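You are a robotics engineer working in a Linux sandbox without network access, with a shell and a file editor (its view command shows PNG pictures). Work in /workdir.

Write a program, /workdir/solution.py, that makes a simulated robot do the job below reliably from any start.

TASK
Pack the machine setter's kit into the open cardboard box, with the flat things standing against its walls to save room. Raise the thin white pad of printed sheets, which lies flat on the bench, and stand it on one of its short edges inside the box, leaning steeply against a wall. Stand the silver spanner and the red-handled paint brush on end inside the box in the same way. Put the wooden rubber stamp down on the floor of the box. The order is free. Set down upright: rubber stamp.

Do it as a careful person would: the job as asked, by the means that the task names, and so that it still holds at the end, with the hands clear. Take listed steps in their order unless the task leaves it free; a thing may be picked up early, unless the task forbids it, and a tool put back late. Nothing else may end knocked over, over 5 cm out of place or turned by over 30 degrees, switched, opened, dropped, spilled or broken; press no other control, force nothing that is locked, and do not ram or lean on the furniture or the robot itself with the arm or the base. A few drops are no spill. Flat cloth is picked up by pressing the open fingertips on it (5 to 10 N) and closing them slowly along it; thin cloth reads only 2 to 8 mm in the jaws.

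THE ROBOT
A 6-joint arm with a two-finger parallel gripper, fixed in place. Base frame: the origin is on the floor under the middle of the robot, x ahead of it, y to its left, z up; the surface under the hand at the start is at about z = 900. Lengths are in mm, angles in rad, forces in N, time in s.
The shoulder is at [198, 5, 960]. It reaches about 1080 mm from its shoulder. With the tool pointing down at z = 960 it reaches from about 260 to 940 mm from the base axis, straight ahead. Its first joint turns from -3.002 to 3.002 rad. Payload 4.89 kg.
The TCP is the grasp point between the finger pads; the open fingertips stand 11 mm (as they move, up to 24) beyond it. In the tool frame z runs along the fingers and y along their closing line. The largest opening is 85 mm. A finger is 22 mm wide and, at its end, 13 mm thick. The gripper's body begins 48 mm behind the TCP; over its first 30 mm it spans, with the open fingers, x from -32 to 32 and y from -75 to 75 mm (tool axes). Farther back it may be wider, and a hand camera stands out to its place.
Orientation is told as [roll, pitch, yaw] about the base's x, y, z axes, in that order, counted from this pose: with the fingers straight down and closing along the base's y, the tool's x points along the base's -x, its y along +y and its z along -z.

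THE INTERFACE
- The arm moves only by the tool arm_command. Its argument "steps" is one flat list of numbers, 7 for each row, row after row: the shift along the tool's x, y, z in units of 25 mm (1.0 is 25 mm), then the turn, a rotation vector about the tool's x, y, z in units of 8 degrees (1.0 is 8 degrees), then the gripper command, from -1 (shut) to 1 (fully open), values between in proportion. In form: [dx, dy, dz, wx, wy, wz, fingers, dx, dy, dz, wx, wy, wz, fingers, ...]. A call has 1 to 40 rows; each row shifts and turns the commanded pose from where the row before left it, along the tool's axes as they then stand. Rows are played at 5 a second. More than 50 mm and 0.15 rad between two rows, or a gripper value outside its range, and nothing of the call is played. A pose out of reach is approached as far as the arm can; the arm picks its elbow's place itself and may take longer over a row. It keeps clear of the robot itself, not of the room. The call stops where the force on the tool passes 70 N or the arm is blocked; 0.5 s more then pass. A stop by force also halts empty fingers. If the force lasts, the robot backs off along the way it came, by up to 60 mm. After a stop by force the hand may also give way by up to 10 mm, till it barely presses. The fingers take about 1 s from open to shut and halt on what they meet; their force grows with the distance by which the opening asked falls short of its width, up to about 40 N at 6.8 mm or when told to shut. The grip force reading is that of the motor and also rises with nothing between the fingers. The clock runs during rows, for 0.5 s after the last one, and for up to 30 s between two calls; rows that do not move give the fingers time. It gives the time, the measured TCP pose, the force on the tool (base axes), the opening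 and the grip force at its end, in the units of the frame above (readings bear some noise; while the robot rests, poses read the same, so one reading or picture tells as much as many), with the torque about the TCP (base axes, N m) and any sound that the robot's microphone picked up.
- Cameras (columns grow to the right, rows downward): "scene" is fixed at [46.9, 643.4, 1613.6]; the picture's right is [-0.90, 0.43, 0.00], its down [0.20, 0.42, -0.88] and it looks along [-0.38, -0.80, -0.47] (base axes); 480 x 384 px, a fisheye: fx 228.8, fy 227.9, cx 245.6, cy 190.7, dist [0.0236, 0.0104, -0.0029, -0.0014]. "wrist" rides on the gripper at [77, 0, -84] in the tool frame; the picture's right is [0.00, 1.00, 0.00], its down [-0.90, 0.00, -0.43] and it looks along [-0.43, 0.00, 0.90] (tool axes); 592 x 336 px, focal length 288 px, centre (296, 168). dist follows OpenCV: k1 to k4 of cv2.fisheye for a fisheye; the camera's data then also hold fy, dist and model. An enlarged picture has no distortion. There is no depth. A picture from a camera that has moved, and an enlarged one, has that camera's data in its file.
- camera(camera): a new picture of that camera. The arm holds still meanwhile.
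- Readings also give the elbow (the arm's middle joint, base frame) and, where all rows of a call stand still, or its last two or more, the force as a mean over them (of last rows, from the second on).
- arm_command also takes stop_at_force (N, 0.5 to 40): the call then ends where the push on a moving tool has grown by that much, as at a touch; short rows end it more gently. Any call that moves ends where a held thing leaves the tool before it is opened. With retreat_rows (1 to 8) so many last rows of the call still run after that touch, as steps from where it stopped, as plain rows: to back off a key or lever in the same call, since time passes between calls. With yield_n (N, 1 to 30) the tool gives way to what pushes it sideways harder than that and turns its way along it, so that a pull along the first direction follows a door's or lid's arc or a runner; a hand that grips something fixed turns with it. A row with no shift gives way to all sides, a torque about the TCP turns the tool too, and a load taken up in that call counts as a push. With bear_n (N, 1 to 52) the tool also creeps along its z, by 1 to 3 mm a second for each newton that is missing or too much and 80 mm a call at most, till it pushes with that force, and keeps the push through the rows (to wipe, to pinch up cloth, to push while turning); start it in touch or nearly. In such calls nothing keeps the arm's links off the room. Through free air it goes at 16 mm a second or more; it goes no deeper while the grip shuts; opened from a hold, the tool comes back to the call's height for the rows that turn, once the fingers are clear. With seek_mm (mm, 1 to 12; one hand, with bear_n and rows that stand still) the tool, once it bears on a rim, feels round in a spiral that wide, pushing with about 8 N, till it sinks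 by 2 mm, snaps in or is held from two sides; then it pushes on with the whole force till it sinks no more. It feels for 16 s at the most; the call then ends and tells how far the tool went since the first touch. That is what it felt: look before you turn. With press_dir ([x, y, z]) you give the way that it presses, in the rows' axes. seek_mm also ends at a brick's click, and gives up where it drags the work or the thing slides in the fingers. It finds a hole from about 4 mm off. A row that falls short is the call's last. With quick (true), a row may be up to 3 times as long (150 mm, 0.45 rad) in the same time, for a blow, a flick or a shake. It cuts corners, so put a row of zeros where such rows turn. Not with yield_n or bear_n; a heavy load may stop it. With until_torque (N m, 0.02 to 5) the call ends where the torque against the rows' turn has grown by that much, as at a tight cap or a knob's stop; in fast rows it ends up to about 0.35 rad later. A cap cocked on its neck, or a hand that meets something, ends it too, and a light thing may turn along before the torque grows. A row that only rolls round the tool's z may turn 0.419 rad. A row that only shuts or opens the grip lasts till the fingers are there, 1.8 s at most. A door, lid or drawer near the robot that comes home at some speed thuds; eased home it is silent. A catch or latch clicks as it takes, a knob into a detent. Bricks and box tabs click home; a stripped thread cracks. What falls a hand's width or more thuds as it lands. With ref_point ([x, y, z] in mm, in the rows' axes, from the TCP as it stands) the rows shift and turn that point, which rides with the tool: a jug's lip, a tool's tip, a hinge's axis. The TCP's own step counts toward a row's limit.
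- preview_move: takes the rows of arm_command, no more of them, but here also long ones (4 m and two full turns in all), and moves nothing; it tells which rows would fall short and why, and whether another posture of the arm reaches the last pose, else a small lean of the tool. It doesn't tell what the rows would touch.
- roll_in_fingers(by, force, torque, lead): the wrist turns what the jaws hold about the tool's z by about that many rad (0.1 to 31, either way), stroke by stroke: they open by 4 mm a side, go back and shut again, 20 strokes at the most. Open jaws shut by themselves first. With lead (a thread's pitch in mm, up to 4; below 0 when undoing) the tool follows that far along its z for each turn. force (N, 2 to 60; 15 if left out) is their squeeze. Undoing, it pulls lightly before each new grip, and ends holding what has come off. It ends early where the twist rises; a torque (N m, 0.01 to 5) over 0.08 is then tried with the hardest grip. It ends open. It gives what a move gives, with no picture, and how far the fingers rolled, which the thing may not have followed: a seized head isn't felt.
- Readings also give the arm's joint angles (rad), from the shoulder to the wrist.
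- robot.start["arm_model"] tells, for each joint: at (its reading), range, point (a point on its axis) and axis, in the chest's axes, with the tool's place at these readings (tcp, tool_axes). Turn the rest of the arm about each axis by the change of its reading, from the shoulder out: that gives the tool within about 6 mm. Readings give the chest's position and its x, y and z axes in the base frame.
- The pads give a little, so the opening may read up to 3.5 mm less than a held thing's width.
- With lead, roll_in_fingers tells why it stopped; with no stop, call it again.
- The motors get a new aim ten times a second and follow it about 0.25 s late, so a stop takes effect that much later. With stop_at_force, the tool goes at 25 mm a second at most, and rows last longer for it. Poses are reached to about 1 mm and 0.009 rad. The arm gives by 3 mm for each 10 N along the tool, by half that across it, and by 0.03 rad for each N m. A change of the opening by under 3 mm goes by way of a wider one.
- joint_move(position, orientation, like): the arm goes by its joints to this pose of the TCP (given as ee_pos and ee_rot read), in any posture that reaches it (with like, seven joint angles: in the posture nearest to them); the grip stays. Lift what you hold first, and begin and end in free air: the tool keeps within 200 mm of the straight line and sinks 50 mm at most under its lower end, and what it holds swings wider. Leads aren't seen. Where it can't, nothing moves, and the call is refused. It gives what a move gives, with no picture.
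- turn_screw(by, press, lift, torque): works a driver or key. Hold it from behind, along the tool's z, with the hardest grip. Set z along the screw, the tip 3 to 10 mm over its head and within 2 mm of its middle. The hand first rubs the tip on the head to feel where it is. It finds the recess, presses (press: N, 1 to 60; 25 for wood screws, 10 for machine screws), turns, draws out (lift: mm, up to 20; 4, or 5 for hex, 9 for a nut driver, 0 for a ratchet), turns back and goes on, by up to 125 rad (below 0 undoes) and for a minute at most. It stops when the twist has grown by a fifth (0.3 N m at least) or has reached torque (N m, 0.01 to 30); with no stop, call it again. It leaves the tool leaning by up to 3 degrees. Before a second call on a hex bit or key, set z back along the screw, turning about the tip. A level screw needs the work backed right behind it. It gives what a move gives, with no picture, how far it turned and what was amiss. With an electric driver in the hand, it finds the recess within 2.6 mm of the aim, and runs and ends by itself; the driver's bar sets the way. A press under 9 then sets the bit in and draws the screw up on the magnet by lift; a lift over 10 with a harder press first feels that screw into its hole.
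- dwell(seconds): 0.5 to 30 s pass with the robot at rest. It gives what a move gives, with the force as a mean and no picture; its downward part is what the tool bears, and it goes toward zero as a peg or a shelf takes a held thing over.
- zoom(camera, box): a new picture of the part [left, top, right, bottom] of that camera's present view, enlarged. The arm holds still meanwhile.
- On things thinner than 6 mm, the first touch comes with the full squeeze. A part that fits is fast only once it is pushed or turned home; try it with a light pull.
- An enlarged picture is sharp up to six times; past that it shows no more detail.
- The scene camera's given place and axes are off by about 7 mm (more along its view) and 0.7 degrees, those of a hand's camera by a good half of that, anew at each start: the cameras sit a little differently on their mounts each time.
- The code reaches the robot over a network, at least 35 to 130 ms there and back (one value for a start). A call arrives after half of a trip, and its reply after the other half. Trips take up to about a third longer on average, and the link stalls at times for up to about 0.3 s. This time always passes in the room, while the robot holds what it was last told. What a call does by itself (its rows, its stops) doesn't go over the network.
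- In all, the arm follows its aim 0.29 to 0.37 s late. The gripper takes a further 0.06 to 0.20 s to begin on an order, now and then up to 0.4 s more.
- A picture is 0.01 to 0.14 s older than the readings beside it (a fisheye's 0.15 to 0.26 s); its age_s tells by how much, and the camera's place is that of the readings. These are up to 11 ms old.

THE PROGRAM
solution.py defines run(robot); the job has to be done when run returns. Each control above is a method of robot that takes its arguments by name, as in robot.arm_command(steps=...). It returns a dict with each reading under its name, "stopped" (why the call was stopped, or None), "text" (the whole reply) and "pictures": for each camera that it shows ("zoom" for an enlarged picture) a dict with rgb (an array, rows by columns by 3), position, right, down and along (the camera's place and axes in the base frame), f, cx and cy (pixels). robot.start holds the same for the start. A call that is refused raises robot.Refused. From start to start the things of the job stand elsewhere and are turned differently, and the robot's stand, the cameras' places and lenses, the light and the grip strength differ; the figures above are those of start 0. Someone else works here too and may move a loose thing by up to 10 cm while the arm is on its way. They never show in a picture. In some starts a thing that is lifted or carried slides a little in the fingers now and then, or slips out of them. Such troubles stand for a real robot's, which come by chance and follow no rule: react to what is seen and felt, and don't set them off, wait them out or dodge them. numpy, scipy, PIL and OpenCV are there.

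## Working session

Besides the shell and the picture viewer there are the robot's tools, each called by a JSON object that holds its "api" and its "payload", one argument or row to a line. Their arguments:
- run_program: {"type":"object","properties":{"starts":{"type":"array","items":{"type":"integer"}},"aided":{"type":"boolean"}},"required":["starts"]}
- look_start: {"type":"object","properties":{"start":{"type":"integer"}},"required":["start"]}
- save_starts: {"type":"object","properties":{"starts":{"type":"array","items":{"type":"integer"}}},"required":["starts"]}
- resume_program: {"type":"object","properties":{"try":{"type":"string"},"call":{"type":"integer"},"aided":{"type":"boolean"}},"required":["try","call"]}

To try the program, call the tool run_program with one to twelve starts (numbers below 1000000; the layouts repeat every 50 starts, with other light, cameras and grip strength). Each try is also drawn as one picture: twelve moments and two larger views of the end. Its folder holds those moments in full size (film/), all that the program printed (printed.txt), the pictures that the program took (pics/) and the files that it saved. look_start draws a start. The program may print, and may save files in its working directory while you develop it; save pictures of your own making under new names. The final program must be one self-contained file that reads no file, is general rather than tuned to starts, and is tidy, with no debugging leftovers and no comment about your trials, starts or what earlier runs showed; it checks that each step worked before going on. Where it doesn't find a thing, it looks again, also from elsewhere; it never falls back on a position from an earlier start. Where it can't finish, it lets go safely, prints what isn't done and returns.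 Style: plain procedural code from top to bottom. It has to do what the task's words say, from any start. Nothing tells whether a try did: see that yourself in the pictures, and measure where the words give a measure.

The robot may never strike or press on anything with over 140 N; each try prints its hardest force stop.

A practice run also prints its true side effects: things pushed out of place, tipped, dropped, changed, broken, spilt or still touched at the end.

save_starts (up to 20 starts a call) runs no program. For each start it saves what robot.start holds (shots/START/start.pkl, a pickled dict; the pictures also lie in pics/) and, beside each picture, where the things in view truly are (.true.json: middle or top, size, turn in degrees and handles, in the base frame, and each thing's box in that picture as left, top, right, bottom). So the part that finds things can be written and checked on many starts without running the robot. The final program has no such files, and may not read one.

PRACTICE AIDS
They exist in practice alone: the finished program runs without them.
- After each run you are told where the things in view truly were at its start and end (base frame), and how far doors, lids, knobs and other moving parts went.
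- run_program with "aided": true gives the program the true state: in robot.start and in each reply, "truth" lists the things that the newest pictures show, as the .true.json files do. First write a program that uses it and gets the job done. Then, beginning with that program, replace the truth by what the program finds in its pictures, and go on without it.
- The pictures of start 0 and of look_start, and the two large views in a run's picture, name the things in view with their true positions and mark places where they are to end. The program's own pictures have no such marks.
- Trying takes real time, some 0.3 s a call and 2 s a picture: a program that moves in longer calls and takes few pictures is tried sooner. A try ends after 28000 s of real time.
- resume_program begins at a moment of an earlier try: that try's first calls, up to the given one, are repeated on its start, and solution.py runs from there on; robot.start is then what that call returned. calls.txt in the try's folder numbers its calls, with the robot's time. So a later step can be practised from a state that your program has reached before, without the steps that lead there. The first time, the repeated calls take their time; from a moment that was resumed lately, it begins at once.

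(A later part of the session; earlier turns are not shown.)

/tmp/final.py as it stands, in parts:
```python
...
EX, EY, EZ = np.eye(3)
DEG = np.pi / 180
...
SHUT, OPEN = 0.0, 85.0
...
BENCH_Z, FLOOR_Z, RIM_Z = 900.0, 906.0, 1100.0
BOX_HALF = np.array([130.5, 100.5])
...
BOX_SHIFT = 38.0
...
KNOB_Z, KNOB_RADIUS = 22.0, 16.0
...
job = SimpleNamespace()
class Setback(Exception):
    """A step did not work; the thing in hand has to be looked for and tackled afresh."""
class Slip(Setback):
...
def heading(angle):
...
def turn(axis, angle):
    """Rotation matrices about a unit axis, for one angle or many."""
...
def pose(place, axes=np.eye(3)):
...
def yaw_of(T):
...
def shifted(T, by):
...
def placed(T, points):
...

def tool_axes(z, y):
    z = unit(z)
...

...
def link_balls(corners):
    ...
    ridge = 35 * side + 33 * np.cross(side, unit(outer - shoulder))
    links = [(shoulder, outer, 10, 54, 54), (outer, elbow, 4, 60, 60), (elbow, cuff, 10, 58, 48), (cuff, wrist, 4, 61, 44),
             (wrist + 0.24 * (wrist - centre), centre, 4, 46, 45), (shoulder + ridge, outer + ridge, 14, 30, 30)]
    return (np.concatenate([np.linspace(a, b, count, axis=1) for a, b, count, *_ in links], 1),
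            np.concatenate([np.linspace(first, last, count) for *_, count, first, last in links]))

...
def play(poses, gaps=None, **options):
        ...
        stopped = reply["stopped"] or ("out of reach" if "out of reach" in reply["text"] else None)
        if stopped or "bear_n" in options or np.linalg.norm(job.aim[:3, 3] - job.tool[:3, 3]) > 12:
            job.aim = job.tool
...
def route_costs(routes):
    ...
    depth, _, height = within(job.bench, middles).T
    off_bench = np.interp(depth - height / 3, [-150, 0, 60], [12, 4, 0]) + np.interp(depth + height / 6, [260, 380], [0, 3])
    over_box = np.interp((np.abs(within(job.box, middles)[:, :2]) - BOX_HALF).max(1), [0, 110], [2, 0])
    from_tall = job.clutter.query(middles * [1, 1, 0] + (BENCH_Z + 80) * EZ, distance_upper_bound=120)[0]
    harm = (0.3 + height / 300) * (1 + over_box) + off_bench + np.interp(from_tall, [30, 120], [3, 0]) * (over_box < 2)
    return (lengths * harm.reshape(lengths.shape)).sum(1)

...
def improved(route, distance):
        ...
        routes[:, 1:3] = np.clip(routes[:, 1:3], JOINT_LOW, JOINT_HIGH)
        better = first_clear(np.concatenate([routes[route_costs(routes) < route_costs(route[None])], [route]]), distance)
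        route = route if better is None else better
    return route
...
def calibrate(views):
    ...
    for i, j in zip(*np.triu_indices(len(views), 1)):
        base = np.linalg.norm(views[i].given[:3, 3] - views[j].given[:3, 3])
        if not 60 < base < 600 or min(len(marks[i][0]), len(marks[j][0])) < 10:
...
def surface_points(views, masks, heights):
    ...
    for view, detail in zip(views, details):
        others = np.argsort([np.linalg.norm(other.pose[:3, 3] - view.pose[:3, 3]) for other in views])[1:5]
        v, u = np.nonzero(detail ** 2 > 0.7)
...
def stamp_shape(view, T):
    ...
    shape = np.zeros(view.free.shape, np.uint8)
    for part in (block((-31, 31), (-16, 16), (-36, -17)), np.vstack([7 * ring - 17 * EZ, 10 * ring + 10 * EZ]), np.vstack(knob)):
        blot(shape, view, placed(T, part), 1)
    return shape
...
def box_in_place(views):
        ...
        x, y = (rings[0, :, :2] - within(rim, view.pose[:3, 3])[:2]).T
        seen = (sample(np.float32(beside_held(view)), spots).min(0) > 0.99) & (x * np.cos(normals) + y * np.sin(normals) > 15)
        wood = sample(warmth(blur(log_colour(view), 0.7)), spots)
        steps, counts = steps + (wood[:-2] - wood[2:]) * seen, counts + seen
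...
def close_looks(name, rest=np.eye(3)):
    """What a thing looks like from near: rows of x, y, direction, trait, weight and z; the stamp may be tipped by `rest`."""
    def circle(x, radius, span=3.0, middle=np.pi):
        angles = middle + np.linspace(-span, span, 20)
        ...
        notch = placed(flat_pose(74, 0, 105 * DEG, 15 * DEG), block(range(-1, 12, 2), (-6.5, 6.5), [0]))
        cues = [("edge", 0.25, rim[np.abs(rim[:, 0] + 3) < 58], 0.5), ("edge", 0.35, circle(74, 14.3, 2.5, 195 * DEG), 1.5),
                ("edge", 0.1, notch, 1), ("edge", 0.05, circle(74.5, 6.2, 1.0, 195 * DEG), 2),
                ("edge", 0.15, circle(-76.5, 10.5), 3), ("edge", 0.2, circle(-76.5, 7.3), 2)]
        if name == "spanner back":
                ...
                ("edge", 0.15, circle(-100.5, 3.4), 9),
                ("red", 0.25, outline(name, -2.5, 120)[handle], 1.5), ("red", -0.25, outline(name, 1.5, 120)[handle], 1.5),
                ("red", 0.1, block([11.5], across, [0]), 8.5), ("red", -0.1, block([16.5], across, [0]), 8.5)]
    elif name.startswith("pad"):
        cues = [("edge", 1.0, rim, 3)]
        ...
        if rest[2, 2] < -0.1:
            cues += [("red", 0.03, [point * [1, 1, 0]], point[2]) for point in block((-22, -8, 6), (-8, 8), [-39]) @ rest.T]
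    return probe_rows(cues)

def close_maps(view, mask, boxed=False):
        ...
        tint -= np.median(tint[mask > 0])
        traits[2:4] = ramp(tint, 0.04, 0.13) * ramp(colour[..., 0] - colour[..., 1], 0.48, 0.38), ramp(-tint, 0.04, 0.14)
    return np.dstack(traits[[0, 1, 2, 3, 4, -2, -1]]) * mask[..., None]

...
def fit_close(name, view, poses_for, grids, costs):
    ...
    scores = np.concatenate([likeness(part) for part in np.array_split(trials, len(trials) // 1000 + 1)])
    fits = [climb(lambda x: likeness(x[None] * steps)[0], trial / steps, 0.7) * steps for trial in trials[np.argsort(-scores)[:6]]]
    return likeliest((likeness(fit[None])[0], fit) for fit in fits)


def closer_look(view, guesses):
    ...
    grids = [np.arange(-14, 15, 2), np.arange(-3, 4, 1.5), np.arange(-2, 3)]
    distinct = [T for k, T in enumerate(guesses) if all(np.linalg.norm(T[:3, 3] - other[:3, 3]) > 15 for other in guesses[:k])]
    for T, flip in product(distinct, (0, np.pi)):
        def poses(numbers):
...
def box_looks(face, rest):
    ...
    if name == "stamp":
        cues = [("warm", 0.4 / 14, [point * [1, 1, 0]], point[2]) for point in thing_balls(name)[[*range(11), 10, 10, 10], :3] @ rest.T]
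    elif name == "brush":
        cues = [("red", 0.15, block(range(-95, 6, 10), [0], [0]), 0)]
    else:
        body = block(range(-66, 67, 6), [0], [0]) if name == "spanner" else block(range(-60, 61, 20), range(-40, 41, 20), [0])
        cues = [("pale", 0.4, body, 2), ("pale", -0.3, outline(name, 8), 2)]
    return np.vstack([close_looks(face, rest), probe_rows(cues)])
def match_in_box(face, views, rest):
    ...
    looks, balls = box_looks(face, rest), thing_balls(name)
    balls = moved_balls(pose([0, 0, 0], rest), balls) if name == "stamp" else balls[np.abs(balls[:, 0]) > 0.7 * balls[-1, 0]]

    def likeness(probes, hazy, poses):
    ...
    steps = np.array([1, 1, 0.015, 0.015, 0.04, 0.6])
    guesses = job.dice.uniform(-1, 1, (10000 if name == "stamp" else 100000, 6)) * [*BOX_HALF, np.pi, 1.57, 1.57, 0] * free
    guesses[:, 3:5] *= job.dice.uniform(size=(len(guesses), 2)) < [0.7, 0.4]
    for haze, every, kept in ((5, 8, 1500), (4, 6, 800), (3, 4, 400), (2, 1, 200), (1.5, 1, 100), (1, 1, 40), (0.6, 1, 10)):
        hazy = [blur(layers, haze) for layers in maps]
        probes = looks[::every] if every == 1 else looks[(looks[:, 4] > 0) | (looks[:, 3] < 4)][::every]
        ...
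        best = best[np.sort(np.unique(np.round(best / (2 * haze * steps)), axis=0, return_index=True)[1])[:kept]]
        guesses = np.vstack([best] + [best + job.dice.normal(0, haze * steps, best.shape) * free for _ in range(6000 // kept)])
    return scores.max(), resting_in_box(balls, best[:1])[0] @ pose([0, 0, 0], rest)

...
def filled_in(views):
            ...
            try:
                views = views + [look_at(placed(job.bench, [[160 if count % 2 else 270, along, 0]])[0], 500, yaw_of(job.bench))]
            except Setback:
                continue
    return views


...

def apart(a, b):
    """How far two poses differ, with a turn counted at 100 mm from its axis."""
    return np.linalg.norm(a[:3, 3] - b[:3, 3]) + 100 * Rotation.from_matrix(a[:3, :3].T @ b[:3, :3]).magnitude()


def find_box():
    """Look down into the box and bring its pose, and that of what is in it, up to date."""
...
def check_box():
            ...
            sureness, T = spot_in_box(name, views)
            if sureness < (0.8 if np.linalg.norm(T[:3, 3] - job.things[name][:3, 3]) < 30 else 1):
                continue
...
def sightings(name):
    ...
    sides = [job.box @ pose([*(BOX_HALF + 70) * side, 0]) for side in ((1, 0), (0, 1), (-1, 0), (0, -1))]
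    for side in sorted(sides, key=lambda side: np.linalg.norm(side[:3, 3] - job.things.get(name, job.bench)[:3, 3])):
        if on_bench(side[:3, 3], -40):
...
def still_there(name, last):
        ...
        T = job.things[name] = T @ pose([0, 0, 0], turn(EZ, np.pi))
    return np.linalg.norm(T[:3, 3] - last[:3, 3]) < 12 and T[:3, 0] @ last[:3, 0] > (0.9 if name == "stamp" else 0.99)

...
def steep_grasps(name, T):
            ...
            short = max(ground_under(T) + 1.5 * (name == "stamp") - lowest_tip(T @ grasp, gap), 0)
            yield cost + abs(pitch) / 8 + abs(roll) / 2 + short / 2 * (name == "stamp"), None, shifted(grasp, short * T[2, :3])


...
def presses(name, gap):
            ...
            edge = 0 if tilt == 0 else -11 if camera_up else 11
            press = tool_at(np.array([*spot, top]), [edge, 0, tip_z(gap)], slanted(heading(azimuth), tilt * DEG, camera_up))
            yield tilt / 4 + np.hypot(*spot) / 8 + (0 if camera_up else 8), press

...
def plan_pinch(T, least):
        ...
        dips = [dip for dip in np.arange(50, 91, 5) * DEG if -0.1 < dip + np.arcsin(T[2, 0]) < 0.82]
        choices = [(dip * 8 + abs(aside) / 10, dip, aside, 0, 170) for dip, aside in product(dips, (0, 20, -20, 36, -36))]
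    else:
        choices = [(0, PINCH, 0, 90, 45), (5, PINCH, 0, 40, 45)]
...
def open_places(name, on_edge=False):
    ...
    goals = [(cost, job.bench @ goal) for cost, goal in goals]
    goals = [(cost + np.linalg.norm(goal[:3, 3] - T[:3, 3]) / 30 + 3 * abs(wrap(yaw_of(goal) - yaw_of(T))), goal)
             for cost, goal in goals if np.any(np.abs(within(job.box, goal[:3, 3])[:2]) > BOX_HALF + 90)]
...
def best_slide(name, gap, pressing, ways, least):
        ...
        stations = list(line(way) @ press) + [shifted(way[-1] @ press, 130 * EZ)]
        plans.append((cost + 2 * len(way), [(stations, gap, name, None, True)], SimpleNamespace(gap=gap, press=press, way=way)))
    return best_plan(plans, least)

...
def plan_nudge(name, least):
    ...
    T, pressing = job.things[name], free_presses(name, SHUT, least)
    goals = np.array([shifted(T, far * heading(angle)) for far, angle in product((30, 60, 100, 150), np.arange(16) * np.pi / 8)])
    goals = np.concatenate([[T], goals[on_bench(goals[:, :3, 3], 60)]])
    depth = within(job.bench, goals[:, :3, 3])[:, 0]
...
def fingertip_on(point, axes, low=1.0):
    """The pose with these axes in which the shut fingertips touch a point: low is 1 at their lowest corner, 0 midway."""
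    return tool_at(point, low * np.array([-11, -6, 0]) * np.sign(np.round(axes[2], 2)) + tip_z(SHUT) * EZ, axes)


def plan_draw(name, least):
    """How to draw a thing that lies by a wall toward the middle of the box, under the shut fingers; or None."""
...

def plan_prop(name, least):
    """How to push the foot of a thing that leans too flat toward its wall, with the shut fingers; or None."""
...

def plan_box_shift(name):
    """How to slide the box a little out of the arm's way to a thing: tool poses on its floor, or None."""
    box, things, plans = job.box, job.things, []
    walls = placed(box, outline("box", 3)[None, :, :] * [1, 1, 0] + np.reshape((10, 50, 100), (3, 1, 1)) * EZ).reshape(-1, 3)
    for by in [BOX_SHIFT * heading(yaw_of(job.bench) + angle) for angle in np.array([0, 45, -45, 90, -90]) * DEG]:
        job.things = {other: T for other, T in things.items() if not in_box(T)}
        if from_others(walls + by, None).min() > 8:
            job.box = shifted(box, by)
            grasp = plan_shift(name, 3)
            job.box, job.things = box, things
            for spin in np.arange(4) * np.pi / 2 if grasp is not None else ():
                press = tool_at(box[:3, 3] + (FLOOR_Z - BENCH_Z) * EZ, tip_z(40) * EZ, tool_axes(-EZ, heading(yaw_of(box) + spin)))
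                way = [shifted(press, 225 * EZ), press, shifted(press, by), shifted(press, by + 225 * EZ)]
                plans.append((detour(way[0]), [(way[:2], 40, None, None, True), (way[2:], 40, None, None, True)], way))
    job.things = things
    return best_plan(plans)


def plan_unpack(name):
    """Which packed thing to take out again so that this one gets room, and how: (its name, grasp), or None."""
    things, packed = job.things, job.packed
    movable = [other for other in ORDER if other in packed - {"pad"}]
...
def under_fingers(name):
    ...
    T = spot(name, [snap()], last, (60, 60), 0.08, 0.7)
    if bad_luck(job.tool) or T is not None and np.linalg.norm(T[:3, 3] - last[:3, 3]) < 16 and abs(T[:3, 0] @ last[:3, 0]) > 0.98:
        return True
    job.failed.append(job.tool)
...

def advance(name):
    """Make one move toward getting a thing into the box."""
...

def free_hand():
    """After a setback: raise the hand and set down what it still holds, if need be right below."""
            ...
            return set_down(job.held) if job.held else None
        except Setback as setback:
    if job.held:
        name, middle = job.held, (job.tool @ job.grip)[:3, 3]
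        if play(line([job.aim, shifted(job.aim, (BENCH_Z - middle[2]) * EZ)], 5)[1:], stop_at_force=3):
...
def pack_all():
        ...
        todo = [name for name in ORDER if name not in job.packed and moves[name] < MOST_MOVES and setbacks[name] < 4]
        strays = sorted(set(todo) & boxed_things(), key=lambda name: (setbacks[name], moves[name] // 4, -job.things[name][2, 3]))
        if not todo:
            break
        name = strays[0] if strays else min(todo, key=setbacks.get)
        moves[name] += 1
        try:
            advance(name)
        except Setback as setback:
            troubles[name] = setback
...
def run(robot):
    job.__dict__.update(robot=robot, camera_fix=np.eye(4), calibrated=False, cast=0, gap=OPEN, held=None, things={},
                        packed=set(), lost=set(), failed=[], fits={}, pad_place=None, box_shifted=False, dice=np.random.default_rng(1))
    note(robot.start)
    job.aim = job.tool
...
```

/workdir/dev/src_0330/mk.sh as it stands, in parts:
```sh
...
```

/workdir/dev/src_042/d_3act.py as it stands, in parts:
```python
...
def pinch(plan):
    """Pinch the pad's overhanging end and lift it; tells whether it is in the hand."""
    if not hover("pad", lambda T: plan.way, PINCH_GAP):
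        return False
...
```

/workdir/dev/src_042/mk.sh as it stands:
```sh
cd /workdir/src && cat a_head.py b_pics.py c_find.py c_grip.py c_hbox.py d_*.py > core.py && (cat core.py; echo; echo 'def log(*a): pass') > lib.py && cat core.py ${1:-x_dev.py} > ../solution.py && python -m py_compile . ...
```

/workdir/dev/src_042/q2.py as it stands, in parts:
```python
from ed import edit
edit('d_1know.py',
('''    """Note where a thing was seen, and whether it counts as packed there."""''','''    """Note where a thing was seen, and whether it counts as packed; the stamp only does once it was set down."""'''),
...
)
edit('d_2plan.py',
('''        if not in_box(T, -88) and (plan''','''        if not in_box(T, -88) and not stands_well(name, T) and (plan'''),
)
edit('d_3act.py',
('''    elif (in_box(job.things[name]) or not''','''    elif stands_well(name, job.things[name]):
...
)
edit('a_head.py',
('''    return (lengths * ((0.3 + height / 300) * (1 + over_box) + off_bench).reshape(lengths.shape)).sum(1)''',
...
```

```bash
cd /workdir/src; python - <<'E'
from ed import edit
edit('a_head.py',
('''    links = [(shoulder, outer, 10, 54, 54), (outer, elbow, 4, 60, 60), (elbow, cuff, 10, 58, 48), (cuff, wrist, 4, 61, 44),
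             (wrist + 0.24 * (wrist - centre), centre, 4, 46, 45), (shoulder + ridge, outer + ridge, 14, 30, 30)]
''','''    links = [(shoulder, outer, 10, 54, 54), (outer, elbow, 4, 60, 60), (elbow, cuff, 10, 58, 48),
             (cuff, wrist, 4, 61, 44), (wrist + 0.24 * (wrist - centre), centre, 4, 46, 45),
             (shoulder + ridge, outer + ridge, 14, 30, 30)]
'''),
('''    off_bench = np.interp(depth - height / 3, [-150, 0, 60], [12, 4, 0]) + np.interp(depth + height / 6, [260, 380], [0, 3])
''','''    off_front = np.interp(depth - height / 3, [-150, 0, 60], [12, 4, 0])
    far_back = np.interp(depth + height / 6, [260, 380], [0, 3])
'''),
('''    harm = (0.3 + height / 300) * (1 + over_box) + off_bench + np.interp(from_tall, [30, 120], [3, 0]) * (over_box < 2)
''','''    over_clutter = np.interp(from_tall, [30, 120], [3, 0]) * (over_box < 2)
    harm = (0.3 + height / 300) * (1 + over_box) + off_front + far_back + over_clutter
'''),
('''        better = first_clear(np.concatenate([routes[route_costs(routes) < route_costs(route[None])], [route]]), distance)
''','''        cheaper = routes[route_costs(routes) < route_costs(route[None])]
        better = first_clear(np.concatenate([cheaper, [route]]), distance)
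'''))
edit('c_find.py',
('''    for part in (block((-31, 31), (-16, 16), (-36, -17)), np.vstack([7 * ring - 17 * EZ, 10 * ring + 10 * EZ]), np.vstack(knob)):
''','''    neck = [7 * ring - 17 * EZ, 10 * ring + 10 * EZ]
    for part in (block((-31, 31), (-16, 16), (-36, -17)), np.vstack(neck), np.vstack(knob)):
'''))
edit('c_grip.py',
('''        seen = (sample(np.float32(beside_held(view)), spots).min(0) > 0.99) & (x * np.cos(normals) + y * np.sin(normals) > 15)
''','''        from_within = x * np.cos(normals) + y * np.sin(normals) > 15
        seen = from_within & (sample(np.float32(beside_held(view)), spots).min(0) > 0.99)
'''),
('''    """What a thing looks like from near: rows of x, y, direction, trait, weight and z; the stamp may be tipped by `rest`."""
''','''    """What a thing, tipped by `rest`, looks like from near: rows of x, y, direction, trait, weight and z."""
'''),
('''        cues = [("edge", 0.25, rim[np.abs(rim[:, 0] + 3) < 58], 0.5), ("edge", 0.35, circle(74, 14.3, 2.5, 195 * DEG), 1.5),
                ("edge", 0.1, notch, 1), ("edge", 0.05, circle(74.5, 6.2, 1.0, 195 * DEG), 2),
''','''        cues = [("edge", 0.25, rim[np.abs(rim[:, 0] + 3) < 58], 0.5), ("edge", 0.1, notch, 1),
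                ("edge", 0.35, circle(74, 14.3, 2.5, 195 * DEG), 1.5),
                ("edge", 0.05, circle(74.5, 6.2, 1.0, 195 * DEG), 2),
'''),
('''                ("red", 0.25, outline(name, -2.5, 120)[handle], 1.5), ("red", -0.25, outline(name, 1.5, 120)[handle], 1.5),
''','''                ("red", 0.25, outline(name, -2.5, 120)[handle], 1.5),
                ("red", -0.25, outline(name, 1.5, 120)[handle], 1.5),
'''),
('''            cues += [("red", 0.03, [point * [1, 1, 0]], point[2]) for point in block((-22, -8, 6), (-8, 8), [-39]) @ rest.T]
''','''            rubber = block((-22, -8, 6), (-8, 8), [-39]) @ rest.T
            cues += [("red", 0.03, [point * [1, 1, 0]], point[2]) for point in rubber]
'''),
('''        traits[2:4] = ramp(tint, 0.04, 0.13) * ramp(colour[..., 0] - colour[..., 1], 0.48, 0.38), ramp(-tint, 0.04, 0.14)
''','''        traits[2] = ramp(tint, 0.04, 0.13) * ramp(colour[..., 0] - colour[..., 1], 0.48, 0.38)
        traits[3] = ramp(-tint, 0.04, 0.14)
'''),
('''    fits = [climb(lambda x: likeness(x[None] * steps)[0], trial / steps, 0.7) * steps for trial in trials[np.argsort(-scores)[:6]]]
''','''    fits = [climb(lambda x: likeness(x[None] * steps)[0], trial / steps, 0.7) * steps
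            for trial in trials[np.argsort(-scores)[:6]]]
'''),
('''    distinct = [T for k, T in enumerate(guesses) if all(np.linalg.norm(T[:3, 3] - other[:3, 3]) > 15 for other in guesses[:k])]
''','''    distinct = [T for k, T in enumerate(guesses) if all(between(T, other) > 15 for other in guesses[:k])]
'''))
edit('c_hbox.py',
('''        cues = [("warm", 0.4 / 14, [point * [1, 1, 0]], point[2]) for point in thing_balls(name)[[*range(11), 10, 10, 10], :3] @ rest.T]
''','''        wood = thing_balls(name)[[*range(11), 10, 10, 10], :3] @ rest.T
        cues = [("warm", 0.4 / len(wood), [point * [1, 1, 0]], point[2]) for point in wood]
'''),
('''        body = block(range(-66, 67, 6), [0], [0]) if name == "spanner" else block(range(-60, 61, 20), range(-40, 41, 20), [0])
''','''        xs, ys = (range(-66, 67, 6), [0]) if name == "spanner" else (range(-60, 61, 20), range(-40, 41, 20))
        body = block(xs, ys, [0])
'''),
('''    balls = moved_balls(pose([0, 0, 0], rest), balls) if name == "stamp" else balls[np.abs(balls[:, 0]) > 0.7 * balls[-1, 0]]
''','''    at_ends = np.abs(balls[:, 0]) > 0.7 * balls[-1, 0]
    balls = moved_balls(pose([0, 0, 0], rest), balls) if name == "stamp" else balls[at_ends]
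'''),
('''    guesses = job.dice.uniform(-1, 1, (10000 if name == "stamp" else 100000, 6)) * [*BOX_HALF, np.pi, 1.57, 1.57, 0] * free
''','''    count = 10000 if name == "stamp" else 100000
    guesses = job.dice.uniform(-1, 1, (count, 6)) * [*BOX_HALF, np.pi, np.pi / 2, np.pi / 2, 0] * free
'''),
('''    for haze, every, kept in ((5, 8, 1500), (4, 6, 800), (3, 4, 400), (2, 1, 200), (1.5, 1, 100), (1, 1, 40), (0.6, 1, 10)):
''','''    rounds = ((5, 8, 1500), (4, 6, 800), (3, 4, 400), (2, 1, 200), (1.5, 1, 100), (1, 1, 40), (0.6, 1, 10))
    for haze, every, kept in rounds:
'''),
('''        guesses = np.vstack([best] + [best + job.dice.normal(0, haze * steps, best.shape) * free for _ in range(6000 // kept)])
''','''        brood = [best + job.dice.normal(0, haze * steps, best.shape) * free for _ in range(6000 // kept)]
        guesses = np.vstack([best] + brood)
'''))
edit('d_1know.py',
('''            try:
                views = views + [look_at(placed(job.bench, [[160 if count % 2 else 270, along, 0]])[0], 500, yaw_of(job.bench))]
''','''            target = placed(job.bench, [[160 if count % 2 else 270, along, 0]])[0]
            try:
                views = views + [look_at(target, 500, yaw_of(job.bench))]
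'''),
('''def apart(a, b):
    """How far two poses differ, with a turn counted at 100 mm from its axis."""
    return np.linalg.norm(a[:3, 3] - b[:3, 3]) + 100 * Rotation.from_matrix(a[:3, :3].T @ b[:3, :3]).magnitude()


''',''),
('np.linalg.norm(T[:3, 3] - job.things[name][:3, 3]) < 30','between(T, job.things[name]) < 30'),
('np.linalg.norm(side[:3, 3] - job.things.get(name, job.bench)[:3, 3])','between(side, job.things.get(name, job.bench))'),
('np.linalg.norm(T[:3, 3] - last[:3, 3]) < 12','between(T, last) < 12'))
edit('a_head.py',
('''def tool_axes(z, y):''','''def between(a, b):
    """The distance between the origins of two frames."""
    return np.linalg.norm(a[:3, 3] - b[:3, 3])


def apart(a, b):
    """How far two poses differ, with a turn counted at 100 mm from its axis."""
    return between(a, b) + 100 * Rotation.from_matrix(a[:3, :3].T @ b[:3, :3]).magnitude()


def tool_axes(z, y):'''),
('np.linalg.norm(job.aim[:3, 3] - job.tool[:3, 3]) > 12','between(job.aim, job.tool) > 12'))
edit('b_pics.py',
('np.linalg.norm(views[i].given[:3, 3] - views[j].given[:3, 3])','between(views[i].given, views[j].given)'),
('np.linalg.norm(other.pose[:3, 3] - view.pose[:3, 3])','between(other.pose, view.pose)'))
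edit('d_2plan.py',
('''            yield cost + abs(pitch) / 8 + abs(roll) / 2 + short / 2 * (name == "stamp"), None, shifted(grasp, short * T[2, :3])
''','''            askew = abs(pitch) / 8 + abs(roll) / 2 + short / 2 * (name == "stamp")
            yield cost + askew, None, shifted(grasp, short * T[2, :3])
'''),
('''            press = tool_at(np.array([*spot, top]), [edge, 0, tip_z(gap)], slanted(heading(azimuth), tilt * DEG, camera_up))
''','''            axes = slanted(heading(azimuth), tilt * DEG, camera_up)
            press = tool_at(np.array([*spot, top]), [edge, 0, tip_z(gap)], axes)
'''),
('''        choices = [(dip * 8 + abs(aside) / 10, dip, aside, 0, 170) for dip, aside in product(dips, (0, 20, -20, 36, -36))]
''','''        choices = [(dip * 8 + abs(aside) / 10, dip, aside, 0, 170) for dip in dips for aside in (0, 20, -20, 36, -36)]
'''),
('np.linalg.norm(goal[:3, 3] - T[:3, 3]) / 30','between(goal, T) / 30'),
('''        plans.append((cost + 2 * len(way), [(stations, gap, name, None, True)], SimpleNamespace(gap=gap, press=press, way=way)))
''','''        legs = [(stations, gap, name, None, True)]
        plans.append((cost + 2 * len(way), legs, SimpleNamespace(gap=gap, press=press, way=way)))
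'''),
('''    goals = np.array([shifted(T, far * heading(angle)) for far, angle in product((30, 60, 100, 150), np.arange(16) * np.pi / 8)])
''','''    goals = np.array([shifted(T, far * heading(k * np.pi / 8)) for far in (30, 60, 100, 150) for k in range(16)])
'''),
('''    """The pose with these axes in which the shut fingertips touch a point: low is 1 at their lowest corner, 0 midway."""
''','''    """The pose with these axes in which the shut fingertips touch a point: at their lowest corner if low is 1."""
'''),
(('def plan_draw(name','def plan_prop('),'''def draw_spots(name):
    """The balls of a thing in the box on which a fingertip can bear."""
    balls = thing_balls(name)
    balls = np.delete(balls, (8, 9), 0) if name == "stamp" else balls[np.abs(balls[:, 1]) < 10][::2] * [1, 0, 1, 1]
    balls = moved_balls(job.things[name], balls)
    beside = np.linalg.norm(balls[:, None, :2] - balls[:, :2], axis=-1) < 14
    covered = (beside & (balls[:, 2] > balls[:, None, 2] + 8)).any(1) & (name == "stamp")
    return balls[~covered & (balls[:, 2] < FLOOR_Z + 70)]


def plan_draw(name, least):
    """How to draw a thing that lies by a wall toward the middle of the box, under the shut fingers; or None."""
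    T = job.things[name]
    inward = (job.box[:3, 3] - T[:3, 3]) * [1, 1, 0]
    angles = yaw_of(job.box) + np.arange(8) * np.pi / 4
    plans = []
    slants = [(0, 1), (10, 1), (18, 1), (28, 1)] + [(12, 0), (18, 0), (12, -0.7), (18, -0.7)] * (name != "stamp")
    for ball, (tilt, low), azimuth, spin in product(draw_spots(name), slants, angles, angles):
        top, tipping, upright = ball[:3] + ball[3] * EZ, np.cross(heading(azimuth), EZ), tool_axes(-EZ, heading(spin))
        start = fingertip_on(top, turn(tipping, tilt * DEG) @ upright, low)
        if (tilt or azimuth == angles[0]) and clear_of_walls(start, SHUT, least):
            cost = tilt * (2 - low) / 5 + np.linalg.norm(ball[:2] - T[:2, 3]) / 6 + 5 * (ball[3] == KNOB_RADIUS)
            for share, left in product((0.9, 0.7, 0.45), (1, 0.3)):
                end = fingertip_on(top + share * inward, turn(tipping, left * tilt * DEG) @ upright, low)
                if clear_of_walls(end, SHUT, least):
                    legs = [([shifted(start, 225 * EZ), start, end, shifted(end, 225 * EZ)], SHUT, name, None, True)]
                    plans.append((cost + bad_luck(start) + 20 * (1 - share) + 2 * (1 - left), legs, [start, end]))
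                    break
    return best_plan(sorted(plans, key=lambda plan: plan[0])[:250], least, 14)


'''),
(('def plan_box_shift(name','def plan_unpack('),'''def plan_box_shift(name):
    """How to slide the box a little out of the arm's way to a thing: tool poses on its floor, or None."""
    box, things, plans = job.box, job.things, []
    walls = placed(box, np.vstack([outline("box", 3) * [1, 1, 0] + height * EZ for height in (10, 50, 100)]))
    middle = box[:3, 3] + (FLOOR_Z - BENCH_Z) * EZ
    for by in [BOX_SHIFT * heading(yaw_of(job.bench) + angle) for angle in np.array([0, 45, -45, 90, -90]) * DEG]:
        job.things = {other: T for other, T in things.items() if not in_box(T)}
        if from_others(walls + by, None).min() > 8:
            job.box = shifted(box, by)
            grasp = plan_shift(name, 3)
            job.box, job.things = box, things
            for spin in np.arange(4) * np.pi / 2 if grasp is not None else ():
                press = tool_at(middle, tip_z(40) * EZ, tool_axes(-EZ, heading(yaw_of(box) + spin)))
                way = [shifted(press, 225 * EZ), press, shifted(press, by), shifted(press, by + 225 * EZ)]
                legs = [(way[:2], 40, None, None, True), (way[2:], 40, None, None, True)]
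                plans.append((detour(way[0]), legs, way))
    job.things = things
    return best_plan(plans)


'''))
edit('d_3act.py',
('''    if bad_luck(job.tool) or T is not None and np.linalg.norm(T[:3, 3] - last[:3, 3]) < 16 and abs(T[:3, 0] @ last[:3, 0]) > 0.98:
''','''    if bad_luck(job.tool) or T is not None and between(T, last) < 16 and abs(T[:3, 0] @ last[:3, 0]) > 0.98:
'''),
(('def advance(name','def free_hand('),'''def make_room(name):
    """Take another thing out of the box again, or slide the box, if that lets the hand get at this one."""
    boxed = in_box(job.things[name])
    if (boxed or not box_has_room(name)) and (unpack := plan_unpack(name)) is not None:
        log("move", unpack[0], "unpack")
        if take(*unpack):
            set_down(unpack[0])
    elif name != "pad" and not boxed and not job.box_shifted and (way := plan_box_shift(name)) is not None:
        log("move", "box", "shift")
        shift_box(way)
    else:
        if not boxed:
            map_bench(fresh_views())
        job.lost.add(name)
        raise Setback(f"the hand has no room to take the {name}")


def advance(name):
    """Make one move toward getting a thing into the box."""
    kind, plan = next_move(name) or (None, None)
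    log("move", name, kind)
    if kind == "slide":
        slide(name, plan)
    elif kind == "draw":
        draw(name, plan)
    elif kind == "prop":
        prop(name, plan)
    elif kind == "shift":
        if take(name, plan):
            set_down(name)
    elif kind == "take":
        if take(name, plan):
            put_in(name)
    elif kind == "pinch":
        if pinch(plan):
            put_in(name)
    elif stands_well(name, job.things[name]):
        job.packed.add(name)
    else:
        make_room(name)


'''),
('''        except Setback as setback:
            log("setback", "free", str(setback))
''','''        except Setback:
            log("setback", "free", traceback.format_exc()[-80:].strip())
            continue
'''),
('''        strays = sorted(set(todo) & boxed_things(), key=lambda name: (setbacks[name], moves[name] // 4, -job.things[name][2, 3]))
        if not todo:
            break
        name = strays[0] if strays else min(todo, key=setbacks.get)
        moves[name] += 1
        try:
            advance(name)
''','''        strays = [name for name in todo if name in boxed_things()]
        if strays:
            name = min(strays, key=lambda name: (setbacks[name], moves[name] // 4, -job.things[name][2, 3]))
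        elif todo:
            name = min(todo, key=setbacks.get)
        else:
            break
        moves[name] += 1
        try:
            if name in job.lost:
                search(name)
            else:
                advance(name)
'''),
('''    job.__dict__.update(robot=robot, camera_fix=np.eye(4), calibrated=False, cast=0, gap=OPEN, held=None, things={},
                        packed=set(), lost=set(), failed=[], fits={}, pad_place=None, box_shifted=False, dice=np.random.default_rng(1))
''','''    vars(job).update(robot=robot, camera_fix=np.eye(4), calibrated=False, cast=0, gap=OPEN, held=None, things={},
                     packed=set(), lost=set(), failed=[], fits={}, pad_place=None, box_shifted=False,
                     dice=np.random.default_rng(1))
'''))
E
python fin.py /tmp/final.py; awk 'length>120{print FILENAME":"FNR": "length}' a_head.py b_pics.py c_*.py d_*.py | tr '\n' ' '
```

```text
unused local pinch T
undefined set()
2440 lines; over 120: 0 max 120
```

```bash
cd /workdir/src; sed -i 's/lambda T: plan.way, PINCH_GAP/lambda _: plan.way, PINCH_GAP/' d_3act.py; sh mk.sh; python t30.py 041_start181 112 stamp | head -2
```

```text
thing [ -81. -402.   16.] [[0.49, -0.87, 0.0], [0.02, 0.01, 1.0], [-0.87, -0.49, 0.02]] set()
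shift 4.421071529388428
```

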